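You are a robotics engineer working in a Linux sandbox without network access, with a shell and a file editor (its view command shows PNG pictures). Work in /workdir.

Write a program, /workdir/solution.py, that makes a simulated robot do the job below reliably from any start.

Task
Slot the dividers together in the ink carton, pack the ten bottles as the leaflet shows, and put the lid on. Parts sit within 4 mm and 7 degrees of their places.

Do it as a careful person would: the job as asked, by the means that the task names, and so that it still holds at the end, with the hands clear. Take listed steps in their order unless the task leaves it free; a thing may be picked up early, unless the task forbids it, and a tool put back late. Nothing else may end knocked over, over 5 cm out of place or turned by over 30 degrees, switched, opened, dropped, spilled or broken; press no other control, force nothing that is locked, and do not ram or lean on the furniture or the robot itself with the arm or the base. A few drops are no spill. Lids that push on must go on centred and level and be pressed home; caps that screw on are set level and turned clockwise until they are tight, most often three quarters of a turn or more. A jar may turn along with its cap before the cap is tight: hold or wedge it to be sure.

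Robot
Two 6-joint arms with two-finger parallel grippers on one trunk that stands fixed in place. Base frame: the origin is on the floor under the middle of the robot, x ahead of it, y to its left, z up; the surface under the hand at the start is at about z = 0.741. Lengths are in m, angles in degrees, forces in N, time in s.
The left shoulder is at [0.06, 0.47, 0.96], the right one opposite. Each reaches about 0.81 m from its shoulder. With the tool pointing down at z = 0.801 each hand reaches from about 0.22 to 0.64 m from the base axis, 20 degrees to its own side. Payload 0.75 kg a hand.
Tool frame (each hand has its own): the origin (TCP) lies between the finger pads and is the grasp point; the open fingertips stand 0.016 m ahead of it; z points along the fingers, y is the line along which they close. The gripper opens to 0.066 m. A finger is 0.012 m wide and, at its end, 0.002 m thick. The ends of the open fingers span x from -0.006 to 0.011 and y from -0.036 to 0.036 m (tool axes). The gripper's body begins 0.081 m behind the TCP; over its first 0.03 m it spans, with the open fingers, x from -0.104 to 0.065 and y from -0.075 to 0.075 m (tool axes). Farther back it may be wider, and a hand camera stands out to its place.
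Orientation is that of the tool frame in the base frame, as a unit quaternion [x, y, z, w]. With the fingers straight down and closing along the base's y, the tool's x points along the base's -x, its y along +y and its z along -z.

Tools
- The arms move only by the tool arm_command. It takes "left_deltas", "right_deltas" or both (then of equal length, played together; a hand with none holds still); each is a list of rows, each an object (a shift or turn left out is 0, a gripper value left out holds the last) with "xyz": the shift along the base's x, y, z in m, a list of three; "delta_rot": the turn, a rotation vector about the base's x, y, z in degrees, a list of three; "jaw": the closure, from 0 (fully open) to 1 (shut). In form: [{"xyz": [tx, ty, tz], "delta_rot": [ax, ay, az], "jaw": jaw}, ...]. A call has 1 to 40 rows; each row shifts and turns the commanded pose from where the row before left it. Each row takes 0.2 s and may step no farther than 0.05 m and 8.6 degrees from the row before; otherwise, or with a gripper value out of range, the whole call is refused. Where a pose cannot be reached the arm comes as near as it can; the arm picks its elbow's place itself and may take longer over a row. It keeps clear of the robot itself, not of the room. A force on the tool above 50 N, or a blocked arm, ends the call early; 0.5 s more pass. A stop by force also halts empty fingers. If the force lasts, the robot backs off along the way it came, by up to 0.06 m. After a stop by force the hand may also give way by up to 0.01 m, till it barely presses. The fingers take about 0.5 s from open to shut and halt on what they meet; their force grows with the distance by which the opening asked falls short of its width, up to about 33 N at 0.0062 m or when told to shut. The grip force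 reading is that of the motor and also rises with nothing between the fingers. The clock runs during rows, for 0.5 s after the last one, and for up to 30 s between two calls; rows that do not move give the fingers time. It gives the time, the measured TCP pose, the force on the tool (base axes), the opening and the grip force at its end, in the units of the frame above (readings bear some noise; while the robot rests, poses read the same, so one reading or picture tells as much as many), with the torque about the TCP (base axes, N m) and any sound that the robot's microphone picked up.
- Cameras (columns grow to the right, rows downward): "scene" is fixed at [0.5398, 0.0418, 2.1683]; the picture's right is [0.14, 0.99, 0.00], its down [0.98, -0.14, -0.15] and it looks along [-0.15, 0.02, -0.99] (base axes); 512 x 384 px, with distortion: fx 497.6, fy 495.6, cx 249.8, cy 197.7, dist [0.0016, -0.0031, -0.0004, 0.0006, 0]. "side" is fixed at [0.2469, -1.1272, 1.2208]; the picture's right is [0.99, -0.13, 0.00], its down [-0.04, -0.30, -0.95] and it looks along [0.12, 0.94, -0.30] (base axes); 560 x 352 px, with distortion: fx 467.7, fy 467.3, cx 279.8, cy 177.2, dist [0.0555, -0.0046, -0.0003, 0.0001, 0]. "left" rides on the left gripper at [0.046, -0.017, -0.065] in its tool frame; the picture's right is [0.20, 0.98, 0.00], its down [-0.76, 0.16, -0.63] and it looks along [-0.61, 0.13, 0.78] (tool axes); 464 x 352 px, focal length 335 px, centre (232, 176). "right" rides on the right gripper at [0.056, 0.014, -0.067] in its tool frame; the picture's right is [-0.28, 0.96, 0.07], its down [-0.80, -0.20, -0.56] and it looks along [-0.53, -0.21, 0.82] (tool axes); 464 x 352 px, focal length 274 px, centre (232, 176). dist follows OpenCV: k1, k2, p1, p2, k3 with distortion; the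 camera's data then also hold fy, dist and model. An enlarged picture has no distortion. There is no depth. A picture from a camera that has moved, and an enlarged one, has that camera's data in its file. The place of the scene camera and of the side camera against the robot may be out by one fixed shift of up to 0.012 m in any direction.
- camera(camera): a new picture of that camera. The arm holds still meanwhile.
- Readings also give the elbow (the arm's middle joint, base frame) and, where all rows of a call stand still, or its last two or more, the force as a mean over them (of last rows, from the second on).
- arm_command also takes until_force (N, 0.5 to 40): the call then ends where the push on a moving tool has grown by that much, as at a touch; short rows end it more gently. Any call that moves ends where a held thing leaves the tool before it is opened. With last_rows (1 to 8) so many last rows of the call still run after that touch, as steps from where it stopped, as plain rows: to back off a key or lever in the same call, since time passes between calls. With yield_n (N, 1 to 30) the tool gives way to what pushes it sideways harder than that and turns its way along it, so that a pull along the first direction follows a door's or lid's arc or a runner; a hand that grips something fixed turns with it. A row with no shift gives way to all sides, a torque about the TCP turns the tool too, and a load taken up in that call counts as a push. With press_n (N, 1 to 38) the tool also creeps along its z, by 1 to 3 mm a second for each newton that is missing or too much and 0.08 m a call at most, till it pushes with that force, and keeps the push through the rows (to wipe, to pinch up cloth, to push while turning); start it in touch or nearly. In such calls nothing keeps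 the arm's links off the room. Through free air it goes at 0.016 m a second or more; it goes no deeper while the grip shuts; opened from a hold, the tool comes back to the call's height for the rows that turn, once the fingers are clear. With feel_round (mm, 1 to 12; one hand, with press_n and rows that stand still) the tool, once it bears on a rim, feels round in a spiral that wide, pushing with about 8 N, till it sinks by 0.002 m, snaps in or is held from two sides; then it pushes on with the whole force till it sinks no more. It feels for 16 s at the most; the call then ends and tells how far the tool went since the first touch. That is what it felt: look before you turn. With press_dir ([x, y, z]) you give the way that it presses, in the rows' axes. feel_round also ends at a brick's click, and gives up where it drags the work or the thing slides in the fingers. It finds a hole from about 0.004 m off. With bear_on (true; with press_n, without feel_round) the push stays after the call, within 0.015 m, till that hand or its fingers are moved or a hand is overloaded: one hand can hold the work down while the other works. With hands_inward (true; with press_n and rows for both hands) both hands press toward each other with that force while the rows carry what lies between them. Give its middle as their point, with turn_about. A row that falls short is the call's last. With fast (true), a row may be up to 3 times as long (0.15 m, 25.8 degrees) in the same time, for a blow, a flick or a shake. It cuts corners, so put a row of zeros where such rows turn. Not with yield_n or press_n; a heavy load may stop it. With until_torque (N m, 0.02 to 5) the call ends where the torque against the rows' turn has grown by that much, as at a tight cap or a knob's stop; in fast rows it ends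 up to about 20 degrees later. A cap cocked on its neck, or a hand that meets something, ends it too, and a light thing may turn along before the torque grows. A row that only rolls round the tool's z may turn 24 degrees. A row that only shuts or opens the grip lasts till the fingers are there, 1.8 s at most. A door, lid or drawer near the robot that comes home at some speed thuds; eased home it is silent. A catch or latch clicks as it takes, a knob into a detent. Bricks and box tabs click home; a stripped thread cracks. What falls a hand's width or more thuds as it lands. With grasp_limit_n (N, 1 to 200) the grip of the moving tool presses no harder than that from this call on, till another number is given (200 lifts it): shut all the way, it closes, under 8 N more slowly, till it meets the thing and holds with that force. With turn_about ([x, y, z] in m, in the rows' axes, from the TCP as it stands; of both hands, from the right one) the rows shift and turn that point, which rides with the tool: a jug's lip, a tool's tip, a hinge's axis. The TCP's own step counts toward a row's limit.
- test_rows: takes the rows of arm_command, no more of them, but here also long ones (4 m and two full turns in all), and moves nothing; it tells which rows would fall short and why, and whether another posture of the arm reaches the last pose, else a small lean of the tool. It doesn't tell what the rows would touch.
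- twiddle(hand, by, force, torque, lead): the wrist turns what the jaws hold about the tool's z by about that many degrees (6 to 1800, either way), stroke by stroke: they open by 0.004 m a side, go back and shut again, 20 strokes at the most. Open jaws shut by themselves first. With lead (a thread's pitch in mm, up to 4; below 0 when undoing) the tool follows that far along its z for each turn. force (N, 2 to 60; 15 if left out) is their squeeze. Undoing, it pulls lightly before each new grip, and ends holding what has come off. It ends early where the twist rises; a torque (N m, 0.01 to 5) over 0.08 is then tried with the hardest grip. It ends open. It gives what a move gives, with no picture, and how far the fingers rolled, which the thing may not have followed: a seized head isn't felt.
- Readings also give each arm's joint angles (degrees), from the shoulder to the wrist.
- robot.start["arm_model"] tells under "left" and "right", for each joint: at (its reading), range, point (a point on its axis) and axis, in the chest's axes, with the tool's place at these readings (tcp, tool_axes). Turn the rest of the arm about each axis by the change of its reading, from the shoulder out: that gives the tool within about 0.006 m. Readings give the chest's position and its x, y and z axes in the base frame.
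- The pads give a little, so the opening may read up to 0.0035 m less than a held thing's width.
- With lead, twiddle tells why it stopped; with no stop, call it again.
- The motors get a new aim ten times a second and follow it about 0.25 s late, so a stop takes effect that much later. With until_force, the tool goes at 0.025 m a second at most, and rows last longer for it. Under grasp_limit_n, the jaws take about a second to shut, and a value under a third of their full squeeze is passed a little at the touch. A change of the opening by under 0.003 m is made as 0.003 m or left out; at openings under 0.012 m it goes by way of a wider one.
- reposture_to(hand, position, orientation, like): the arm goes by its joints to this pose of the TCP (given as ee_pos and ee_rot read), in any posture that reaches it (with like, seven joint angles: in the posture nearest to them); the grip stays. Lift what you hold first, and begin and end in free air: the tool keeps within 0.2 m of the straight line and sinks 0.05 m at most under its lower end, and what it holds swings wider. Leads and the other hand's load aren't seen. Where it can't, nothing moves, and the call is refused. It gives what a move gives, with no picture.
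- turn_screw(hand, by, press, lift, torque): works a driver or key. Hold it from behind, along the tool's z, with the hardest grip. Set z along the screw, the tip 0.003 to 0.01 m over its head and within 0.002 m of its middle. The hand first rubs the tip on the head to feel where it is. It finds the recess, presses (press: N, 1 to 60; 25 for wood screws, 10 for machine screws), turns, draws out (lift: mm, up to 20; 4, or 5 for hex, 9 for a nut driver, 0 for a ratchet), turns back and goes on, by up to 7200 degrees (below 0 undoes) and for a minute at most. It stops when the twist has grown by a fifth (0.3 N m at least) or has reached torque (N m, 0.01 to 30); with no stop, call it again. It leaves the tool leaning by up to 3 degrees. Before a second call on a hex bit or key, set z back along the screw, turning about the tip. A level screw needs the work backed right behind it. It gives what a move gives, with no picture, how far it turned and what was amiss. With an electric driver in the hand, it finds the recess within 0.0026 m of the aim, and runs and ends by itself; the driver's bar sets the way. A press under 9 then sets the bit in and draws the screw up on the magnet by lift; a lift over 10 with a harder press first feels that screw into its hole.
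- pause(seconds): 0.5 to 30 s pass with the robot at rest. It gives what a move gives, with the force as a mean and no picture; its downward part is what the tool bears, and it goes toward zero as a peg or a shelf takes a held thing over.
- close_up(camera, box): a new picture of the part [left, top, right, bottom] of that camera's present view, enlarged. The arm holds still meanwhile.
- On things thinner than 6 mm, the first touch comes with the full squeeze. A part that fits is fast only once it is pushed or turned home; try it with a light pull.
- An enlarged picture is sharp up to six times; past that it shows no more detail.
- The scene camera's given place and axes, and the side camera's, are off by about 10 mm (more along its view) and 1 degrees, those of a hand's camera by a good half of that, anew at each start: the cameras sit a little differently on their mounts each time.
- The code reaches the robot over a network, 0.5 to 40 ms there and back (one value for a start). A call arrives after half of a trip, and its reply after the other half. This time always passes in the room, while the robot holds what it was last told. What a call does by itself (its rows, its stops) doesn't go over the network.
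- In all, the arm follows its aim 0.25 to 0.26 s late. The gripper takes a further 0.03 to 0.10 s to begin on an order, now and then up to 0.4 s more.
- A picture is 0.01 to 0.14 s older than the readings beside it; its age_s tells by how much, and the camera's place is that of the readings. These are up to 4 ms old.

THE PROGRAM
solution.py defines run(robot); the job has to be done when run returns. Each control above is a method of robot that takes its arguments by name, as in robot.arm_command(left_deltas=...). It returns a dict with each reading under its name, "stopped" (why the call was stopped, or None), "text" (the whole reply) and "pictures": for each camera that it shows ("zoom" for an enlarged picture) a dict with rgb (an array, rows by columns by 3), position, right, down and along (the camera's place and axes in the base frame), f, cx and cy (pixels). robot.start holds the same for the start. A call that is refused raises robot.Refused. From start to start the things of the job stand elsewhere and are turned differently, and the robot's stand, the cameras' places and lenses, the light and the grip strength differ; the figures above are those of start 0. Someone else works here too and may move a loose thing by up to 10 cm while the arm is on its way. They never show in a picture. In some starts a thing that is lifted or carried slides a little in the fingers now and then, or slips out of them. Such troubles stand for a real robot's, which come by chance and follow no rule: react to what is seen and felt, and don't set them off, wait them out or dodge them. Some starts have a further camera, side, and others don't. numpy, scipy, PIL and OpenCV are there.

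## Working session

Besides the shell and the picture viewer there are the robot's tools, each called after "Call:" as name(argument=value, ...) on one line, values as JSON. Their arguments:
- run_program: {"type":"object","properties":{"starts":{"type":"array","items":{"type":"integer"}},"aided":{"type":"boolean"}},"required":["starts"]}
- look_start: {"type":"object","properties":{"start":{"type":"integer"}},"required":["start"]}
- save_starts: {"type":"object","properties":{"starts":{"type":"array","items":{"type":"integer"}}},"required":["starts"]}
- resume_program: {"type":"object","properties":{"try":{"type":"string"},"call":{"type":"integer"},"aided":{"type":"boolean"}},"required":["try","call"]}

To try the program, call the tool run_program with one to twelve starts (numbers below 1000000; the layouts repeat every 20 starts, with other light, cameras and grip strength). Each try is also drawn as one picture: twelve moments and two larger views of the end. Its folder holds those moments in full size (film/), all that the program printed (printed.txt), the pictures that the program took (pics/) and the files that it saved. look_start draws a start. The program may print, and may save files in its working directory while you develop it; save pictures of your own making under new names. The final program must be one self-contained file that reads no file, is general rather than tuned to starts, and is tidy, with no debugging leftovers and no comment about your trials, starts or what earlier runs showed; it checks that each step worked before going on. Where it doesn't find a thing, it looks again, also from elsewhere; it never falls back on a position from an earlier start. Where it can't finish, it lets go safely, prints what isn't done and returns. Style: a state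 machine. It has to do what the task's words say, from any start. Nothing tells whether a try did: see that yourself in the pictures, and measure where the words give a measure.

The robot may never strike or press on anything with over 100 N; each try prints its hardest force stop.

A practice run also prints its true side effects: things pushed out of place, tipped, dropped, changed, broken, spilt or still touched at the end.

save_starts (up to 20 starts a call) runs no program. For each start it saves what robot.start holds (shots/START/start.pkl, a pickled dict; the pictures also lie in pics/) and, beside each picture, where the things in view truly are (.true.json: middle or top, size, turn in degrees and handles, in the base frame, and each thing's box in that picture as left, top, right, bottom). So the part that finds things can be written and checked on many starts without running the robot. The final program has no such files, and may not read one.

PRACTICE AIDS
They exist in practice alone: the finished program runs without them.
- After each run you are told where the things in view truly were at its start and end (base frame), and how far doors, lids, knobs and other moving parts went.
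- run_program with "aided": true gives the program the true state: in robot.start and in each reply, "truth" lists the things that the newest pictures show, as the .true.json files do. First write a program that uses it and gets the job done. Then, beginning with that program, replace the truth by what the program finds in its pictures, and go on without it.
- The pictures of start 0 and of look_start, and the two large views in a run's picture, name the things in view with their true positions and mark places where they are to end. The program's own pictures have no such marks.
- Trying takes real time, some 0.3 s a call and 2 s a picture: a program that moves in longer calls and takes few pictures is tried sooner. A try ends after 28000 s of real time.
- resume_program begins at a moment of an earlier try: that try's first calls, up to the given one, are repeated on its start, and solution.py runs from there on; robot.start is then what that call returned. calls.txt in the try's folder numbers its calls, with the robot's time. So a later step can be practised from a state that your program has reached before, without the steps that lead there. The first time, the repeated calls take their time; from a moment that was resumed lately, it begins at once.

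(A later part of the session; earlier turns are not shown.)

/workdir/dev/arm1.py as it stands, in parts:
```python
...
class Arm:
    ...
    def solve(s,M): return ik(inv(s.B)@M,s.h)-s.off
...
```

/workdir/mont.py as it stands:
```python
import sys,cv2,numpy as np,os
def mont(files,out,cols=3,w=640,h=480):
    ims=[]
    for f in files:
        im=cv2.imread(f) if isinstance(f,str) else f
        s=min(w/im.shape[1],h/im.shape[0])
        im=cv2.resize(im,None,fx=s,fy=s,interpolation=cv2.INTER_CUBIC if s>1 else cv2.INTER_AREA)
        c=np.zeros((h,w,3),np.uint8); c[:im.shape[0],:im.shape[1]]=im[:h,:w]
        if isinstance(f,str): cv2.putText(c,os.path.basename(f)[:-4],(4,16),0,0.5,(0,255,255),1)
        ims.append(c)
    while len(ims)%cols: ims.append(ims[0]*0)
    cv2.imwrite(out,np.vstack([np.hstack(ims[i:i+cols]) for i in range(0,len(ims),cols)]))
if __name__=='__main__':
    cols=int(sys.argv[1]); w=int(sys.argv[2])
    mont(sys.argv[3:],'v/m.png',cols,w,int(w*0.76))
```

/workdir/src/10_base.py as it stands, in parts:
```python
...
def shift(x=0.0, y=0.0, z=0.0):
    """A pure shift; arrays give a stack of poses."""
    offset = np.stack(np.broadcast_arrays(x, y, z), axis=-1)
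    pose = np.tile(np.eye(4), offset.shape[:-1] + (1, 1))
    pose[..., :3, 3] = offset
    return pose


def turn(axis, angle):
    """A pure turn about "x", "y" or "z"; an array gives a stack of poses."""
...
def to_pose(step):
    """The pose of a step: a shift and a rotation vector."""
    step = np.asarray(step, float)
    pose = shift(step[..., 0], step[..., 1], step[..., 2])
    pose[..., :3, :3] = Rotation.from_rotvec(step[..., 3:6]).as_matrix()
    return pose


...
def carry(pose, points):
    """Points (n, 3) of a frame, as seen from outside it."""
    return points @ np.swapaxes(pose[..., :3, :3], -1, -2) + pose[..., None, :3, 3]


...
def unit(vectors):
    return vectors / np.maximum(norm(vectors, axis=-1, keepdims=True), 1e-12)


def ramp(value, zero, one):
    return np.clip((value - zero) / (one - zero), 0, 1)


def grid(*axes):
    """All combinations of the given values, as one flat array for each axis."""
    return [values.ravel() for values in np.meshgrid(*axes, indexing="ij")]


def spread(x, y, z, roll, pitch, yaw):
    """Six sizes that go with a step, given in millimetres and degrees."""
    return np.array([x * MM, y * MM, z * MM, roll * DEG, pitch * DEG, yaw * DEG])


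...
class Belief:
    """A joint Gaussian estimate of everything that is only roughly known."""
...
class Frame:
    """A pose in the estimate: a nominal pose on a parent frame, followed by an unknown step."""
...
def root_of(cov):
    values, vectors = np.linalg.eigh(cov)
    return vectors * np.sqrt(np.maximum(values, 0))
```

View /workdir/v/m.png

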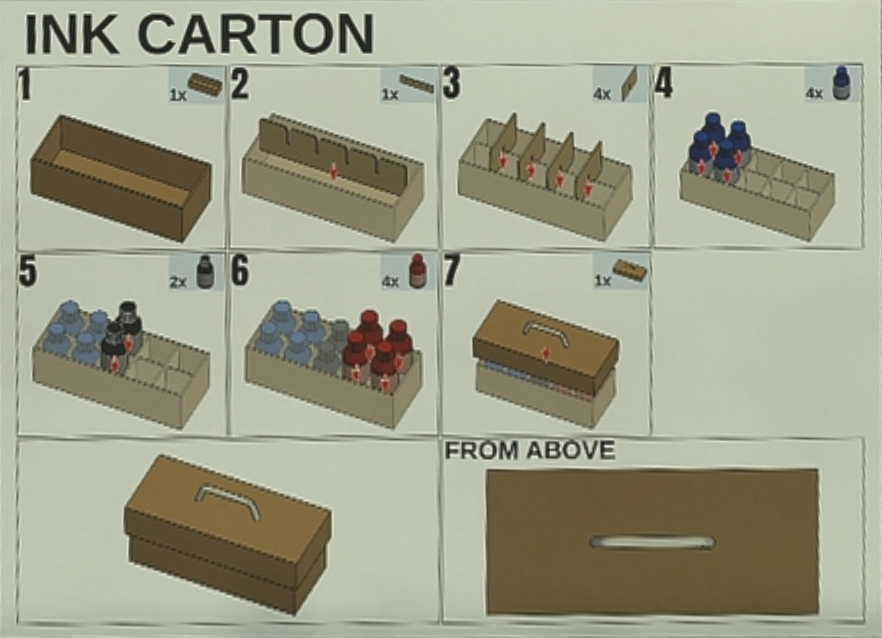

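```bash
cd /workdir && cat > src/20_shapes.py <<'E'


# -------------------------------------------------------------------------------------- shapes
# Each has its origin in the middle of its foot and its length along x.

CARTON_SIZE, WALL, FLOOR = (220.0, 90.25, 62.9), 2.0, 3.0
LID_SIZE, HANDLE_LENGTH, HANDLE_HEIGHT, HANDLE_RADIUS = (230.0, 100.3, 40.0), 78.0, 64.0, 4.2
RACK_SIZE, RACK_PITCH, RACK_FLOOR = (66.0, 165.0, 22.0), 35.0, 8.0
LONG_LENGTH, SHORT_LENGTH, CARD_THICKNESS, CARD_HEIGHT, CHAMFER = 212.6, 82.9, 3.05, 56.9, 3.0
BODY_RADIUS, BODY_HEIGHT, CAP_RADIUS, CAP_FOOT, BOTTLE_HEIGHT = 18.5, 52.6, 11.3, 64.6, 84.5
LABEL_HEIGHTS = (18.9, 46.0)
CELL_PITCH = 43.2
SLOTS = CELL_PITCH * np.array([-1.5, 1.5, -0.5, 0.5])
LEAFLET_WIDTH, LEAFLET_HEIGHT, LEAFLET_LEAN = 441.0, 319.0, 30 * DEG

INKS = ("red", "blue", "black")
COLOURS = INKS + ("brown", "white", "table")
EAST, NORTH, UP = np.eye(3)


class Shape:
    """What a thing looks like and what room it takes.

    edges: points on its outlines, for exact matching. Each row holds the point, the way the edge
        runs, the normals of the two faces that meet there, whether the first of them is a top face
        that catches the light and, for the outline of a round bar, the bar's radius.
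    boxes, drums: solids, for what it hides and what may hit it.
    probes: pairs of points that should both have (or not both have) a colour, for finding it.
    """

    def __init__(self):
        self.edges, self.boxes, self.drums, self.probes = np.zeros((0, 14)), [], [], []

    def add_edge(self, points, tangent, face, other_face, lit=False, radius=0.0):
        rows = np.zeros((len(points), 14))
        rows[:, 0:3], rows[:, 3:6], rows[:, 6:9], rows[:, 9:12] = points * MM, tangent, face, other_face
        rows[:, 12], rows[:, 13] = lit, radius * MM
        self.edges = np.vstack([self.edges, rows])

    def add_line(self, start, end, face, other_face, pitch=2.0, **kind):
        way = np.subtract(end, start)
        count = max(1, round(norm(way) / pitch))
        self.add_edge(start + np.outer((np.arange(count) + 0.5) / count, way), unit(way),
                      face, other_face, **kind)

    def add_bar(self, start, end, radius, pitch=1.0):
        for side in (-1, 1):
            self.add_line(start, end, UP, -UP, pitch, radius=side * radius)

    def add_box(self, low, high):
        self.boxes.append((np.multiply(low, MM), np.multiply(high, MM)))

    def add_probes(self, colour, weight, points, twins=None):
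        pairs = np.stack([points, points if twins is None else twins]) * MM
        self.probes.append((COLOURS.index(colour), weight, pairs))


def radials(count):
    angles = np.arange(count) * 2 * np.pi / count
    return np.column_stack([np.cos(angles), np.sin(angles), np.zeros(count)])


def border(length, width, pitch):
    """Points round a level rectangle."""
    corners = np.array([[1, 1, 0], [-1, 1, 0], [-1, -1, 0], [1, -1, 0], [1, 1, 0]]) * [length, width, 0] / 2
    return np.vstack([np.linspace(a, b, max(1, round(norm(b - a) / pitch)), endpoint=False)
                      for a, b in itertools.pairwise(corners)])


def block_shape(size, wall=None):
    """A brown block, or with a wall thickness an open box."""
    shape, half, top = Shape(), np.array([size[0], size[1], 0]) / 2, size[2] * UP
    for out in (EAST, NORTH, -EAST, -NORTH):
        along = np.cross(UP, out)
        a, b = (out - along) * half, (out + along) * half
        shape.add_line(a + top, b + top, UP, out, lit=True)
        shape.add_line(a, b, out, out, pitch=5)
        shape.add_line(b, b + top, out, along)
        if wall:
            shape.add_line(a + top + wall * (along - out), b + top - wall * (along + out), UP, -out, lit=True)
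            shape.add_box(*np.sort([a, b + top - wall * out], axis=0))
    shape.add_box(-half, half + (FLOOR * UP if wall else top))
    for weight, margin in ((0.7, -8), (0.3, -40), (-1, 10)):
        points = border(size[0] + margin, size[1] + margin, 18)
        shape.add_probes("brown", weight, points, points + top)
    return shape


def lid_shape():
    shape, end, height = block_shape(LID_SIZE), HANDLE_LENGTH / 2, HANDLE_HEIGHT
    shape.add_bar((8 - end, 0, height), (end - 8, 0, height), HANDLE_RADIUS)
    shape.add_box((-end - HANDLE_RADIUS, -HANDLE_RADIUS, LID_SIZE[2]),
                  (end + HANDLE_RADIUS, HANDLE_RADIUS, height + HANDLE_RADIUS))
    bar = np.linspace((8 - end, 0, height), (end - 8, 0, height), 7)
    shape.add_probes("brown", -0.3, bar)
    return shape


def carton_shape():
    shape = block_shape(CARTON_SIZE, WALL)
    shape.add_probes("white", -2, np.linspace((0, -35, CARTON_SIZE[2]), (0, 35, CARTON_SIZE[2]), 15))
    return shape


def divider_shape(length, slots):
    """A card with cut corners; slots are those that open upward."""
    shape, end, top, cut = Shape(), length / 2, CARD_HEIGHT, CHAMFER
    outline = [(cut - end, 0), (-end, cut), (-end, top - cut), (cut - end, top)]
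    for x in sorted(slots):
        outline += [(x - 5, top), (x - 2, top - 5), (x - 2, top / 2),
                    (x + 2, top / 2), (x + 2, top - 5), (x + 5, top)]
    outline += [(end - cut, top), (end, top - cut), (end, cut), (end - cut, 0), (cut - end, 0)]
    corners = np.insert(np.array(outline, float), 1, 0, axis=1)
    normals = unit(np.cross(np.diff(corners, axis=0), NORTH))
    half = NORTH * CARD_THICKNESS / 2
    for k, (a, b) in enumerate(itertools.pairwise(corners)):
        for side in (-1, 1):
            shape.add_line(a + side * half, b + side * half, normals[k], side * NORTH,
                           pitch=1.5, lit=normals[k][2] > 0.6)
        shape.add_line(a - half / 2, a + half / 2, normals[k], normals[k - 1], pitch=0.7)
    shape.add_box(-end * EAST - half, end * EAST + half + top * UP)
    return shape


def bottle_shape(ink):
    shape, out = Shape(), radials(64)
    around = np.cross(UP, out)
    shape.add_edge(CAP_RADIUS * out + BOTTLE_HEIGHT * UP, around, UP, out)
    shape.add_edge(BODY_RADIUS * out + BODY_HEIGHT * UP, around, -out, -out)
    for height in LABEL_HEIGHTS:
        shape.add_edge(BODY_RADIUS * out + height * UP, around, out - 0.1 * UP, out - 0.1 * UP)
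    shape.add_bar((CAP_FOOT + 2) * UP, (BOTTLE_HEIGHT - 1) * UP, CAP_RADIUS, pitch=1.5)
    shape.add_bar(6 * UP, (BODY_HEIGHT - 1) * UP, BODY_RADIUS, pitch=2.0)
    shape.drums = MM * np.array([[0, BODY_HEIGHT, BODY_RADIUS], [0, BODY_HEIGHT + 5, BODY_RADIUS - 4],
                                 [CAP_FOOT, BOTTLE_HEIGHT, CAP_RADIUS]])
    out = radials(10)
    shape.add_probes(ink, 0.5, (CAP_RADIUS - 3) * out + BOTTLE_HEIGHT * UP)
    shape.add_probes(ink, 0.5, (BODY_RADIUS - 3) * out + BODY_HEIGHT * UP)
    shape.add_probes("table", -0.3, (BODY_RADIUS - 4) * out + 8 * UP)
    ring = (BODY_RADIUS + 4) * out
    shape.add_probes(ink, -1, ring + LABEL_HEIGHTS[1] * UP, (CAP_RADIUS + 5) * out + BOTTLE_HEIGHT * UP)
    return shape


def on_leaflet(left, right, bottom, top, count=3):
    """Points of a patch of the sheet, which is measured from the middle of its lower edge."""
    across, up = grid(np.linspace(left, right, count), np.linspace(bottom, top, count))
    return np.column_stack([up * np.sin(LEAFLET_LEAN), -across, up * np.cos(LEAFLET_LEAN) + 2])


def leaflet_shape():
    shape, half = Shape(), LEAFLET_WIDTH / 2
    for low, high in itertools.pairwise(np.linspace(0, LEAFLET_HEIGHT, 13)):
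        shape.add_box((low * np.sin(LEAFLET_LEAN), -half, 0), (220, half, high * np.cos(LEAFLET_LEAN)))
    blank = [(115, 210, 108, 185), (0, 210, 294, 312), (-212, -168, 8, 92), (-45, 16, 8, 80),
             (195, 214, 8, 90), (85, 125, 47, 49)]
    drawn = [(29, 182, 17, 38), (29, 182, 58, 79), (-135, -75, 35, 55), (-190, -130, 218, 232),
             (35, 70, 135, 148)]
    beside = [(-half - 7, -half - 7, 10, 300), (half + 7, half + 7, 10, 300), (-200, 200, -10, -10)]
    for colour, weight, patches in (("white", 0.5, blank), ("brown", 0.5, drawn), ("white", -0.5, drawn),
                                    ("brown", -0.5, blank), ("white", -0.2, beside)):
        shape.add_probes(colour, weight, np.vstack([on_leaflet(*patch) for patch in patches]))
    return shape


CARTON, LID, RACK, LEAFLET = carton_shape(), lid_shape(), block_shape(RACK_SIZE), leaflet_shape()
LONG_DIVIDER, SHORT_DIVIDER = divider_shape(LONG_LENGTH, SLOTS), divider_shape(SHORT_LENGTH, ())
BOTTLES = {ink: bottle_shape(ink) for ink in INKS}


def distance_to(shape, points):
    """How far points of the shape's own frame are from its solids; below zero inside."""
    excesses = [np.maximum(low - points, points - high) for low, high in shape.boxes]
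    for low, high, radius in shape.drums:
        excesses.append(np.stack([norm(points[..., :2], axis=-1) - radius,
                                  np.maximum(low - points[..., 2], points[..., 2] - high)], axis=-1))
    return np.min([norm(np.maximum(excess, 0), axis=-1) + np.minimum(excess.max(axis=-1), 0)
                   for excess in excesses], axis=0)


def hidden_by(boxes, drums, eye, points, margin):
    """Which points the solids, grown by the margin, hide from the eye."""
    rays, hidden = points - eye + 1e-12, np.zeros(len(points), bool)
    for low, high in boxes:
        near, far = np.sort([(low - margin - eye) / rays, (high + margin - eye) / rays], axis=0)
        hidden |= np.maximum(near.max(axis=1), 0) < np.minimum(far.min(axis=1), 1)
    for low, high, radius in drums:
        near, far = np.sort(np.outer([low - margin - eye[2], high + margin - eye[2]], 1 / rays[:, 2]), axis=0)
        square = np.sum(rays[:, :2] ** 2, axis=1)
        nearest = -rays[:, :2] @ eye[:2] / square
        half = np.sqrt(np.maximum(nearest ** 2 - (eye[:2] @ eye[:2] - (radius + margin) ** 2) / square, 0))
        hidden |= np.maximum(near, nearest - half).clip(min=0) < np.minimum(far, nearest + half).clip(max=1)
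    return hidden


def finger_points(gap):
    """Points along the edges of the two fingers, in the tool frame: (2, n, 3)."""
    levels = np.array([16, 12, 8, 4, 0, -6, -13, -20, -29, -38, -46, -52, -58, -66, -81])
    knots = [-81, -58, -46, -29, 16]
    half_width, inner, outer = (np.interp(levels, knots, values) for values in
                                ([17, 21, 26, 21, 6], [5, 5, 5, 3, 0], [25, 25, 25, 21, 2]))
    finger = np.vstack([np.column_stack([side * half_width, face, levels])
                        for side in (-1, 1) for face in (inner, outer)]) * MM + gap / 2 * NORTH
    return np.stack([finger, finger * [1, -1, 1]])
E
cat > src/30_vision.py <<'E'


# -------------------------------------------------------------------------------------- vision

RANDOM = np.random.default_rng(0)

Match = namedtuple("Match", "pose scale info pull quality count")


class Picture:
    """An undistorted picture, the camera's frame, and which pixels the robot leaves clear."""

    def __init__(self, shot, frame):
        self.frame, self.f = frame, shot["f"]
        self.centre = np.array([shot["cx"], shot["cy"]]) - 0.5
        self.rgb = cv2.GaussianBlur(np.asarray(shot["rgb"], np.float32), (0, 0), 0.6)
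        self.clear = np.pad(np.ones(np.subtract(self.rgb.shape[:2], 6), np.uint8), 3)
        self.colours = None

    def project(self, points):
        """Pixels of points that are given in the camera's frame."""
        return self.centre + self.f * points[..., :2] / np.maximum(points[..., 2:], 1e-4)

    def lookup(self, layer, pixels):
        column, row = np.moveaxis(np.rint(pixels).astype(int), -1, 0)
        return layer[row.clip(0, layer.shape[0] - 1), column.clip(0, layer.shape[1] - 1)]

    def cover(self, points, margin):
        """Marks the convex hull of these points of the base frame as hidden."""
        points = carry(inv(self.frame.pose), points)
        points = (points[points[:, 2] > 2 * MM, None] + margin * radials(6)).reshape(-1, 3)
        if len(points):
            cv2.fillConvexPoly(self.clear, cv2.convexHull(self.project(points).astype(np.int32)), 0)

    def classify(self, table_height):
        """Rates each pixel for each of COLOURS, taking the table's own colour as the reference."""
        smooth = np.log(cv2.GaussianBlur(self.rgb, (0, 0), 0.8) + 6)
        spots = np.column_stack(grid(np.arange(0.3, 0.6, 0.01), np.arange(-0.55, 0.6, 0.01), table_height))
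        pixels = self.project(carry(inv(self.frame.pose), spots))
        samples = self.lookup(smooth, pixels)[self.lookup(self.clear, pixels) > 0]
        if len(samples) < 50:
            samples = smooth[self.clear > 0][::20]
        greenness = samples[:, 1] - samples[:, 0]
        red, green, blue = np.moveaxis(smooth - np.median(samples[greenness >= np.median(greenness)], axis=0), 2, 0)
        redness, blueness = smooth[..., 0] - smooth[..., 1], smooth[..., 2] - smooth[..., 1]
        is_red, is_blue = ramp(redness, 0.6, 0.8), ramp(blueness, 0.2, 0.35)
        grey = ramp(np.abs(redness - blueness), 0.42, 0.28)
        layers = [is_red, is_blue, ramp(green, -0.25, -0.5) * grey * ramp(red - green, 0.0, 0.1),
                  ramp(red - green, 0.15, 0.3) * ramp(redness - blueness, 0.1, 0.25) * (1 - is_red),
                  ramp(np.minimum(red, blue + 0.1), 0.1, 0.25) * grey * ramp(red - green, 0.04, 0.1),
                  ramp(red - green, 0.13, 0.06) * ramp(np.abs(blue - green), 0.2, 0.1) * ramp(green, -1.2, -0.8)]
        layers[3] *= 1 - layers[4] * ramp(green, 0.2, 0.4)
        self.colours = np.where(self.clear, np.array(layers, np.float32), np.float32(0.3))

    def resemblance(self, shape, poses, scale):
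        """How well the colours speak for the shape at each of these poses; 1 at best."""
        poses, total = inv(self.frame.pose) @ poses, 0
        for colour, weight, pairs in shape.probes:
            seen = [self.lookup(self.colours[colour], self.project(carry(poses, scale * points)))
                    for points in pairs]
            total = total + weight * np.minimum(*seen).mean(axis=-1)
        return total

    def edges_across(self, pixels, normals, signs, reach):
        """The clearest edges within reach along each normal: their offsets and strengths (n, k)."""
        steps = np.arange(-reach - 1, reach + 1.5, 0.5)
        strip = 0
        for aside in (-1.2, 0, 1.2):
            spots = (pixels + aside * normals[:, ::-1] * [1, -1])[:, None] + steps[:, None] * normals[:, None]
            strip = strip + cv2.remap(self.rgb, spots.astype(np.float32), None, cv2.INTER_CUBIC) / 3
        slope = strip[:, 2:] - strip[:, :-2]
        size = norm(slope, axis=2)
        before, here, after = size[:, :-2], size[:, 1:-1], size[:, 2:]
        contrast = here / (strip[:, 2:-2].mean(axis=2) + 40)
        strength = contrast ** 2 / (contrast ** 2 + 0.04 ** 2) * (here > before) * (here >= after)
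        strength *= np.where(slope[:, 1:-1] @ [1, -0.4, 0] * signs[:, None] < 0, 0.3, 1)
        strength *= self.lookup(self.clear, spots[:, 2:-2])
        strength *= np.sqrt(here / (cv2.dilate(here, np.ones((1, 13), np.uint8)) + 1e-6))
        offsets = steps[2:-2] + 0.25 * (before - after) / np.minimum(before - 2 * here + after, -1e-6)
        best = np.argsort(-strength, axis=1)[:, :3 + reach // 5]
        return np.take_along_axis(offsets, best, 1).clip(-99, 99), np.take_along_axis(strength, best, 1)


class Outline:
    """The edge points of a shape that a picture should show, and how they move with the shape."""

    def __init__(self, picture, shape, pose, scale, others):
        camera = picture.frame.pose
        seen = inv(camera) @ pose
        points, tangent, face, other_face, lit, radius = np.split(shape.edges, [3, 6, 9, 12, 13], axis=1)
        to_eye = inv(seen)[:3, 3] / scale - points
        across = np.cross(tangent, to_eye)
        nearness = radius / np.maximum(norm(across, axis=1, keepdims=True), 1e-6)
        points = points + radius * (np.sqrt(np.maximum(1 - nearness ** 2, 0)) * unit(across)
                                    + nearness * np.cross(unit(across), tangent))
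        facing = np.maximum(np.sum(face * to_eye, axis=1), np.sum(other_face * to_eye, axis=1))
        spots = carry(seen, scale * points)
        keep = np.flatnonzero((facing > 0) & (np.abs(nearness[:, 0]) < 0.8) & (spots[:, 2] > 0.02)
                              & (norm(across, axis=1) > 0.2 * norm(to_eye, axis=1))
                              & (picture.lookup(picture.clear, picture.project(spots)) > 0))
        keep = keep[~hidden_by([], shape.drums, inv(seen)[:3, 3] / scale, points[keep], -0.3 * MM)]
        for other_shape, other_pose in others:
            if len(keep):
                back = inv(other_pose)
                keep = keep[~hidden_by(other_shape.boxes, other_shape.drums, (back @ camera)[:3, 3] / scale,
                                       carry(back @ pose, scale * points[keep]) / scale, 1.2 * MM)]
        points, spots, turned = points[keep], spots[keep], seen[:3, :3]
        self.pixels = picture.project(spots)
        self.per_metre = picture.f / spots[:, 2]
        plane = np.cross(spots, tangent[keep] @ turned.T)
        plane /= np.maximum(norm(plane[:, :2], axis=1, keepdims=True), 1e-12)
        self.normals = plane[:, :2]
        gradient = self.per_metre[:, None] * plane @ turned
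        self.jacobian = np.column_stack([gradient, np.cross(scale * points, gradient),
                                         np.sum(points * gradient, axis=1)])
        self.signs = (-np.sign(np.sum(gradient * other_face[keep], axis=1)) * lit[keep, 0]
                      * (np.sum(face * to_eye, axis=1)[keep] > 0))


def closest_edges(offsets, strengths, expected, width):
    """For each outline point, the offset of the edge that suits it best, and how well it does."""
    suits = strengths * np.exp(-0.5 * ((offsets - expected[:, None]) / width[:, None]) ** 2)
    rows, best = np.arange(len(suits)), suits.argmax(axis=1)
    return offsets[rows, best], suits[rows, best]


def anneal(score, count, first=600, later=150, rounds=9):
    """Maximises score(guesses, width) over vectors of standard normal unknowns, coarse to fine."""
    guesses = np.vstack([np.zeros(count), 1.2 * RANDOM.standard_normal((first, count))])
    for width in 0.5 * 0.65 ** np.arange(rounds):
        elite = guesses[np.argsort(-score(guesses, width))[:12]]
        parents = elite[RANDOM.integers(12, size=(3, later))]
        guesses = np.vstack([elite, parents[0] + 0.5 * (parents[1] - parents[2])
                             + 0.6 * width * RANDOM.standard_normal((later, count))])
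    return elite[0]


def match_outline(picture, shape, pose, scale, cov, others):
    """Fits a shape to a picture's edges; cov is the doubt about its pose (as own step) and scale.

    Returns a Match, or None if too little of the shape is in view.
    """
    root, guess = root_of(cov), np.zeros(7)
    for first in (True, False, False):
        step = root @ guess
        outline = Outline(picture, shape, pose @ to_pose(step), scale + step[6], others)
        count = len(outline.pixels)
        if count < 25:
            return None
        moves = outline.jacobian @ root
        doubt = norm(moves, axis=1)
        noise = np.hypot(0.35, 0.15 * MM * outline.per_metre)
        reach = int(np.clip(3 * np.percentile(doubt, 90), 4, 50)) if first else 5
        offsets, strengths = picture.edges_across(outline.pixels, outline.normals, outline.signs, reach)
        offsets += (moves @ guess)[:, None]
        if first:
            few = slice(None, None, 1 + count // 160)

            def score(guesses, width):
                miss = offsets[few] - (guesses @ moves[few].T)[..., None]
                suits = strengths[few] / (1 + (miss / np.hypot(2 * noise, 0.5 * width * doubt)[few, None]) ** 2)
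                return suits.max(axis=2).mean(axis=1) - 0.004 * np.sum(guesses ** 2, axis=1)

            guess = anneal(score, 7, *((600, 150) if reach > 5 else (60, 30, 4)))
        for width in (4, 3, 2, 2):
            found, suits = closest_edges(offsets, strengths, moves @ guess, width * noise)
            weights = suits / noise ** 2 / (2 + count / 30)
            guess = np.linalg.solve(moves.T * weights @ moves + np.eye(7), moves.T @ (weights * found))
    weighted = outline.jacobian.T * weights
    step = root @ guess
    return Match(pose @ to_pose(step), scale + step[6], weighted @ outline.jacobian,
                 weighted @ (found - moves @ guess), suits.mean(), count)


def likely_poses(picture, shape, table, scale, yaws, count):
    """The most promising distinct poses of a shape on the table, as (resemblance, pose)."""
    pitch = 0.006 if len(yaws) == 1 else 0.015
    places = table @ shift(*grid(np.arange(0.12, 0.85, pitch), np.arange(-0.8, 0.85, pitch)))
    colour, _, pairs = shape.probes[0]
    middles = (inv(picture.frame.pose) @ places @ shift(*pairs[1].mean(axis=0)))[:, :3, 3]
    nearby = cv2.blur(picture.colours[colour] * picture.clear, (15, 15))
    places = places[picture.lookup(nearby, picture.project(middles)) > (-1 if shape is LEAFLET else 0.2)]
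    if not len(places):
        return []
    scores = np.array([picture.resemblance(shape, places @ turn("z", yaw), scale) for yaw in yaws])
    poses, scores = places @ turn("z", yaws[scores.argmax(axis=0)]), scores.max(axis=0)
    sigma, found = np.array([pitch, pitch, 6 * DEG * (len(yaws) > 1)]), []
    while len(found) < count and scores.max() > 0.15:
        seed = poses[scores.argmax()]

        def moved(guesses):
            x, y, yaw = (guesses * sigma).T
            return seed @ shift(x, y) @ turn("z", yaw)

        best = moved(anneal(lambda guesses, _: picture.resemblance(shape, moved(guesses), scale), 3, 200, 80, 6))
        found.append((picture.resemblance(shape, best, scale), best))
        scores[norm(poses[:, :2, 3] - seed[:2, 3], axis=1) < 4.5 * pitch] = 0
    return sorted(found, key=lambda pair: -pair[0])


def stitch(whole, tiles):
    """One large shot out of enlarged tiles, each brought to the brightness of the whole view."""
    zoom = tiles[0]["f"] / whole["f"]
    rough = cv2.resize(np.asarray(whole["rgb"], np.float32), None, fx=zoom, fy=zoom)
    large = {"rgb": rough.copy(), "f": tiles[0]["f"], "cx": zoom * whole["cx"], "cy": zoom * whole["cy"]}
    for tile in tiles:
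        k = large["f"] / tile["f"]
        warp = np.array([[k, 0, large["cx"] - 0.5 - k * (tile["cx"] - 0.5)],
                         [0, k, large["cy"] - 0.5 - k * (tile["cy"] - 0.5)]])
        rgb = np.asarray(tile["rgb"], np.float32)
        inner = np.pad(np.ones(np.subtract(rgb.shape[:2], 4), np.uint8), 2)
        inside = cv2.warpAffine(inner, warp, rough.shape[1::-1], flags=cv2.INTER_NEAREST) > 0
        pixels = cv2.warpAffine(rgb, warp, rough.shape[1::-1], flags=cv2.INTER_CUBIC)[inside].clip(min=0)
        large["rgb"][inside] = pixels * rough[inside].mean(axis=0) / pixels.mean(axis=0)
    return large
E
cat > dev/build.py <<'E'
import glob
def build():
    s=''.join(open(f).read() for f in sorted(glob.glob('/workdir/src/*.py')))
    open('/workdir/dev/main.py','w').write(s); return s
if __name__=='__main__': print(len(build().split('\n')),'lines')
E
cat > dev/t_detect.py <<'E'
import sys,pickle,glob,time; sys.path[:0]=['/workdir/dev','/workdir']
import build; build.build()
from main import *
from mont import mont
PAL=np.array([[0,0,255],[255,0,0],[255,0,255],[0,140,255],[255,255,255],[0,110,0]],'f4')
ims=[]
for d in sorted(glob.glob('/workdir/runs/010_*')):
    s=pickle.load(open(d+'/survey.pkl','rb')); F=s['full']
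    b=Belief(); C=np.eye(4); C[:3]=np.array([F['right'],F['down'],F['along'],F['position']]).T
    t=time.time(); p=Picture(stitch(F,s['tiles']),Frame(b,None,C,spread(1,1,1,1,1,1))); p.classify(0.741); print(time.time()-t)
    ims.append(np.einsum('cij,ck->ijk',p.colours,PAL).clip(0,255).astype('u1'))
mont(ims,'/workdir/v/m.png',4,500,375)
E
python3 dev/t_detect.py | tail -2
```

```text
0.34621620178222656
0.36112117767333984
```

View /workdir/v/m.png

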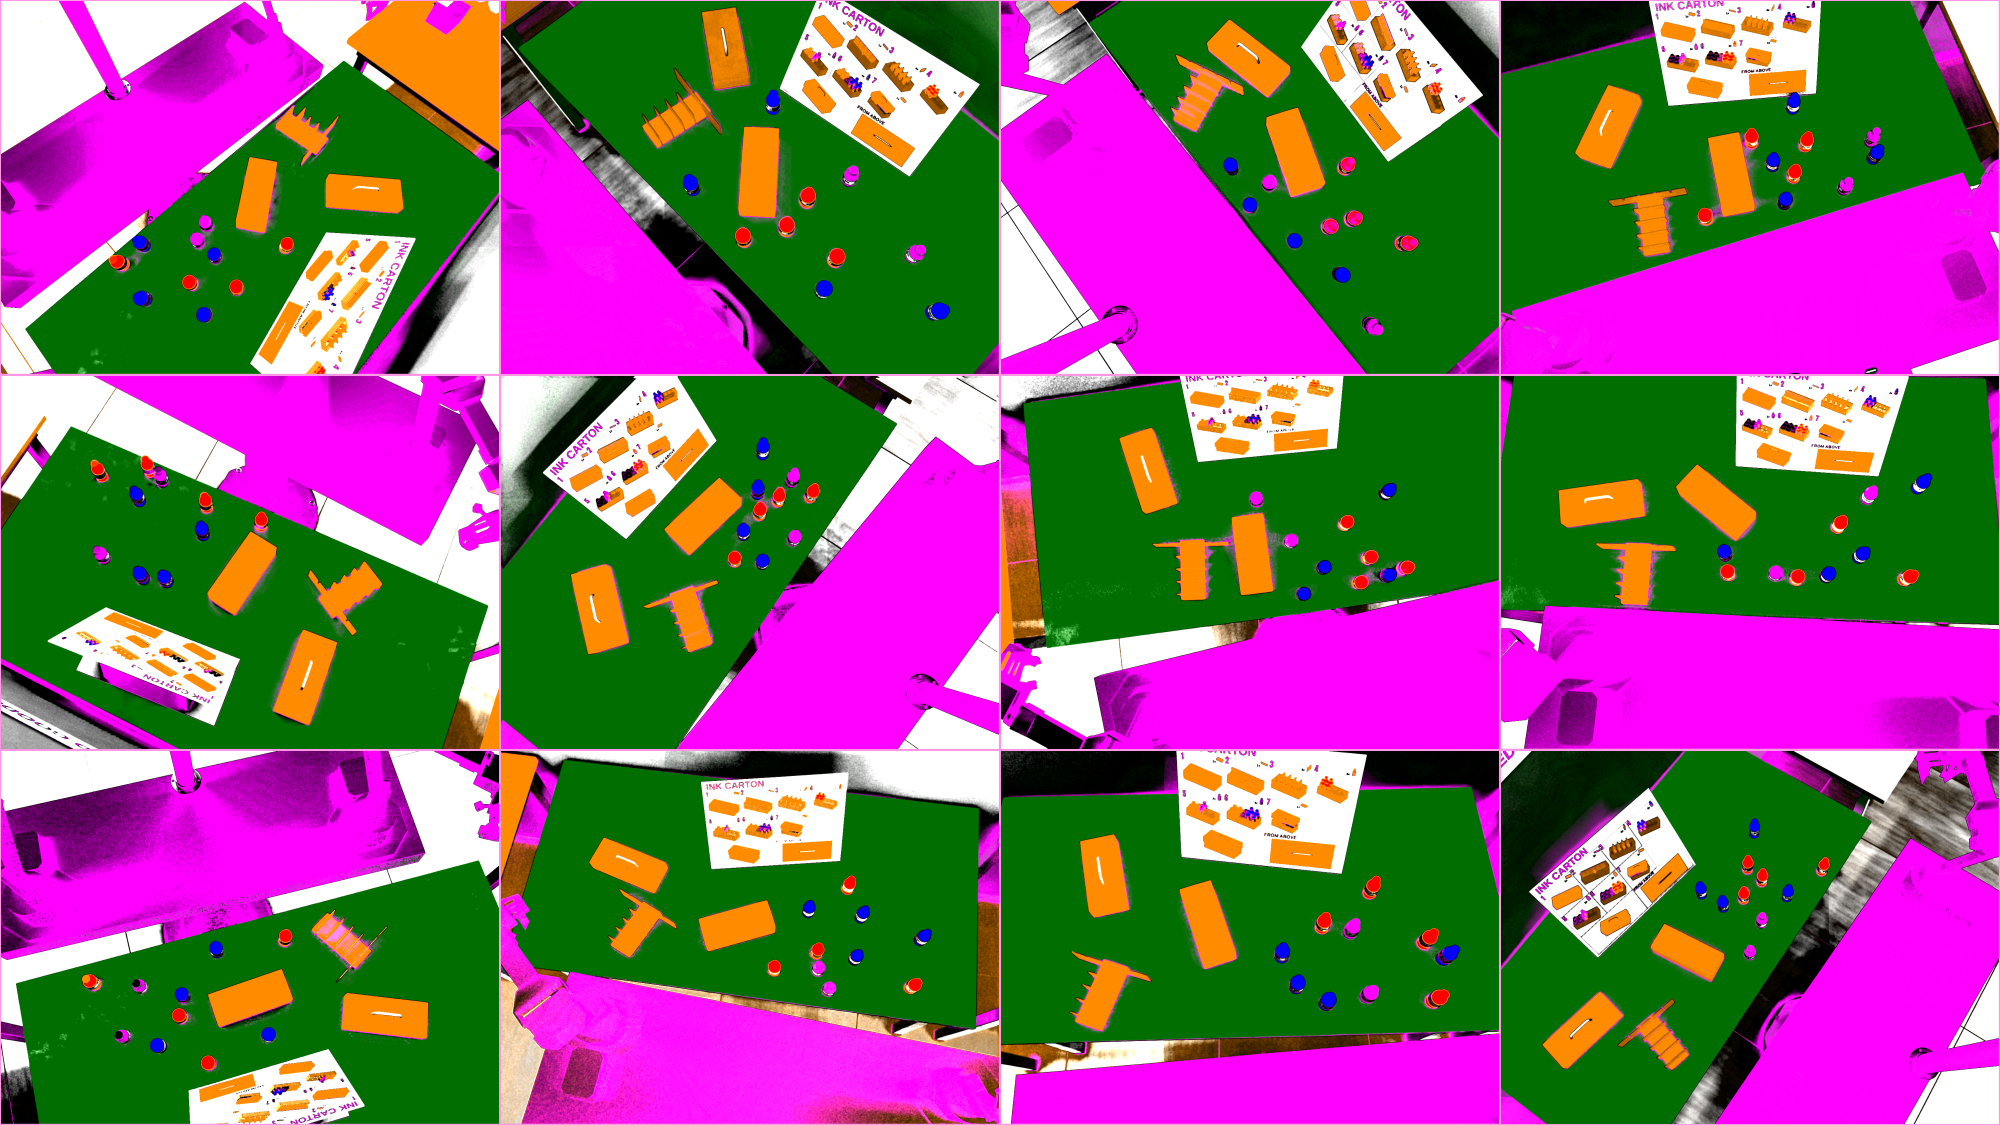

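```bash
cd /workdir && python3 - <<'E'
import json,numpy as np
for i in range(20):
    T=json.load(open(f'shots/{i}/pics/000_scene.true.json'))['things']
    for c in ('side','left'):
        for t in json.load(open(f'shots/{i}/pics/000_{c}.true.json'))['things']:
            if not any(t['centre']==u['centre'] for u in T): T.append(t)
    c=[t for t in T if t['name']=='ink carton'][0]; d=[t for t in T if 'divider' in t['name']]
    y=np.radians(d[0]['yaw']); P=np.array([t['centre'][:2] for t in d]); a=P@[-np.sin(y),np.cos(y)]; b=P@[np.cos(y),np.sin(y)]
    print(i,c['size'][0],len(d),np.diff(np.sort(a)).round(4)*1000,round(np.ptp(b)*1000),round((d[0]['foot_top_z'][0]-c['foot_top_z'][0])*1000),[t['tilt'] for t in d])
E
```

```text
0 0.221 5 [35.5 35.5 36.2 34.7] 21 8 [0, 0, 0, 0, 0]
1 0.212 5 [34.1 34.2 34.2 34.2] 2 8 [0, 0, 0, 0, 0]
2 0.224 5 [35.8 35.8 35.8 35.8] 0 8 [0, 0, 0, 0, 0]
3 0.217 5 [34.2 35.3 34.2 35.3] 1 8 [0, 0, 0, 0, 0]
4 0.212 5 [34.5 33.4 34.4 34.5] 3 8 [0, 0, 0, 0, 0]
5 0.22 5 [35.3 34.9 35.3 35.3] 1 8 [0, 0, 0, 0, 0]
6 0.208 5 [33.5 33.5 33.5 33.5] 1 7 [0, 0, 0, 0, 0]
7 0.218 5 [34.1 35.  35.1 35.1] 1 8 [0, 0, 0, 0, 0]
8 0.222 5 [35.3 35.8 35.8 35.3] 1 8 [0, 0, 0, 0, 0]
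9 0.213 5 [34.5 33.7 34.7 33.7] 1 8 [0, 0, 0, 0, 0]
10 0.215 5 [35.1 34.1 35.2 34.1] 1 7 [0, 0, 0, 0, 0]
11 0.209 5 [33. 34. 33. 34.] 1 7 [0, 0, 0, 0, 0]
12 0.213 5 [34.  34.4 34.  34.4] 1 8 [0, 0, 0, 0, 0]
13 0.223 5 [35.9 35.7 35.9 35.7] 1 8 [0, 0, 0, 0, 0]
14 0.212 5 [34.7 33.3 34.7 34.1] 1 7 [0, 0, 0, 0, 0]
15 0.209 5 [34.  33.5 33.1 34.4] 1 7 [0, 0, 0, 0, 0]
16 0.21 5 [34.5 33.2 34.2 33.6] 2 8 [0, 0, 0, 0, 0]
17 0.209 5 [33.6 33.6 33.6 33.6] 1 7 [0, 0, 0, 0, 0]
18 0.219 5 [35.5 35.5 34.1 35.5] 3 8 [0, 0, 0, 0, 0]
19 0.214 5 [34.9 34.7 34.  34.7] 1 8 [0, 0, 0, 0, 0]
```

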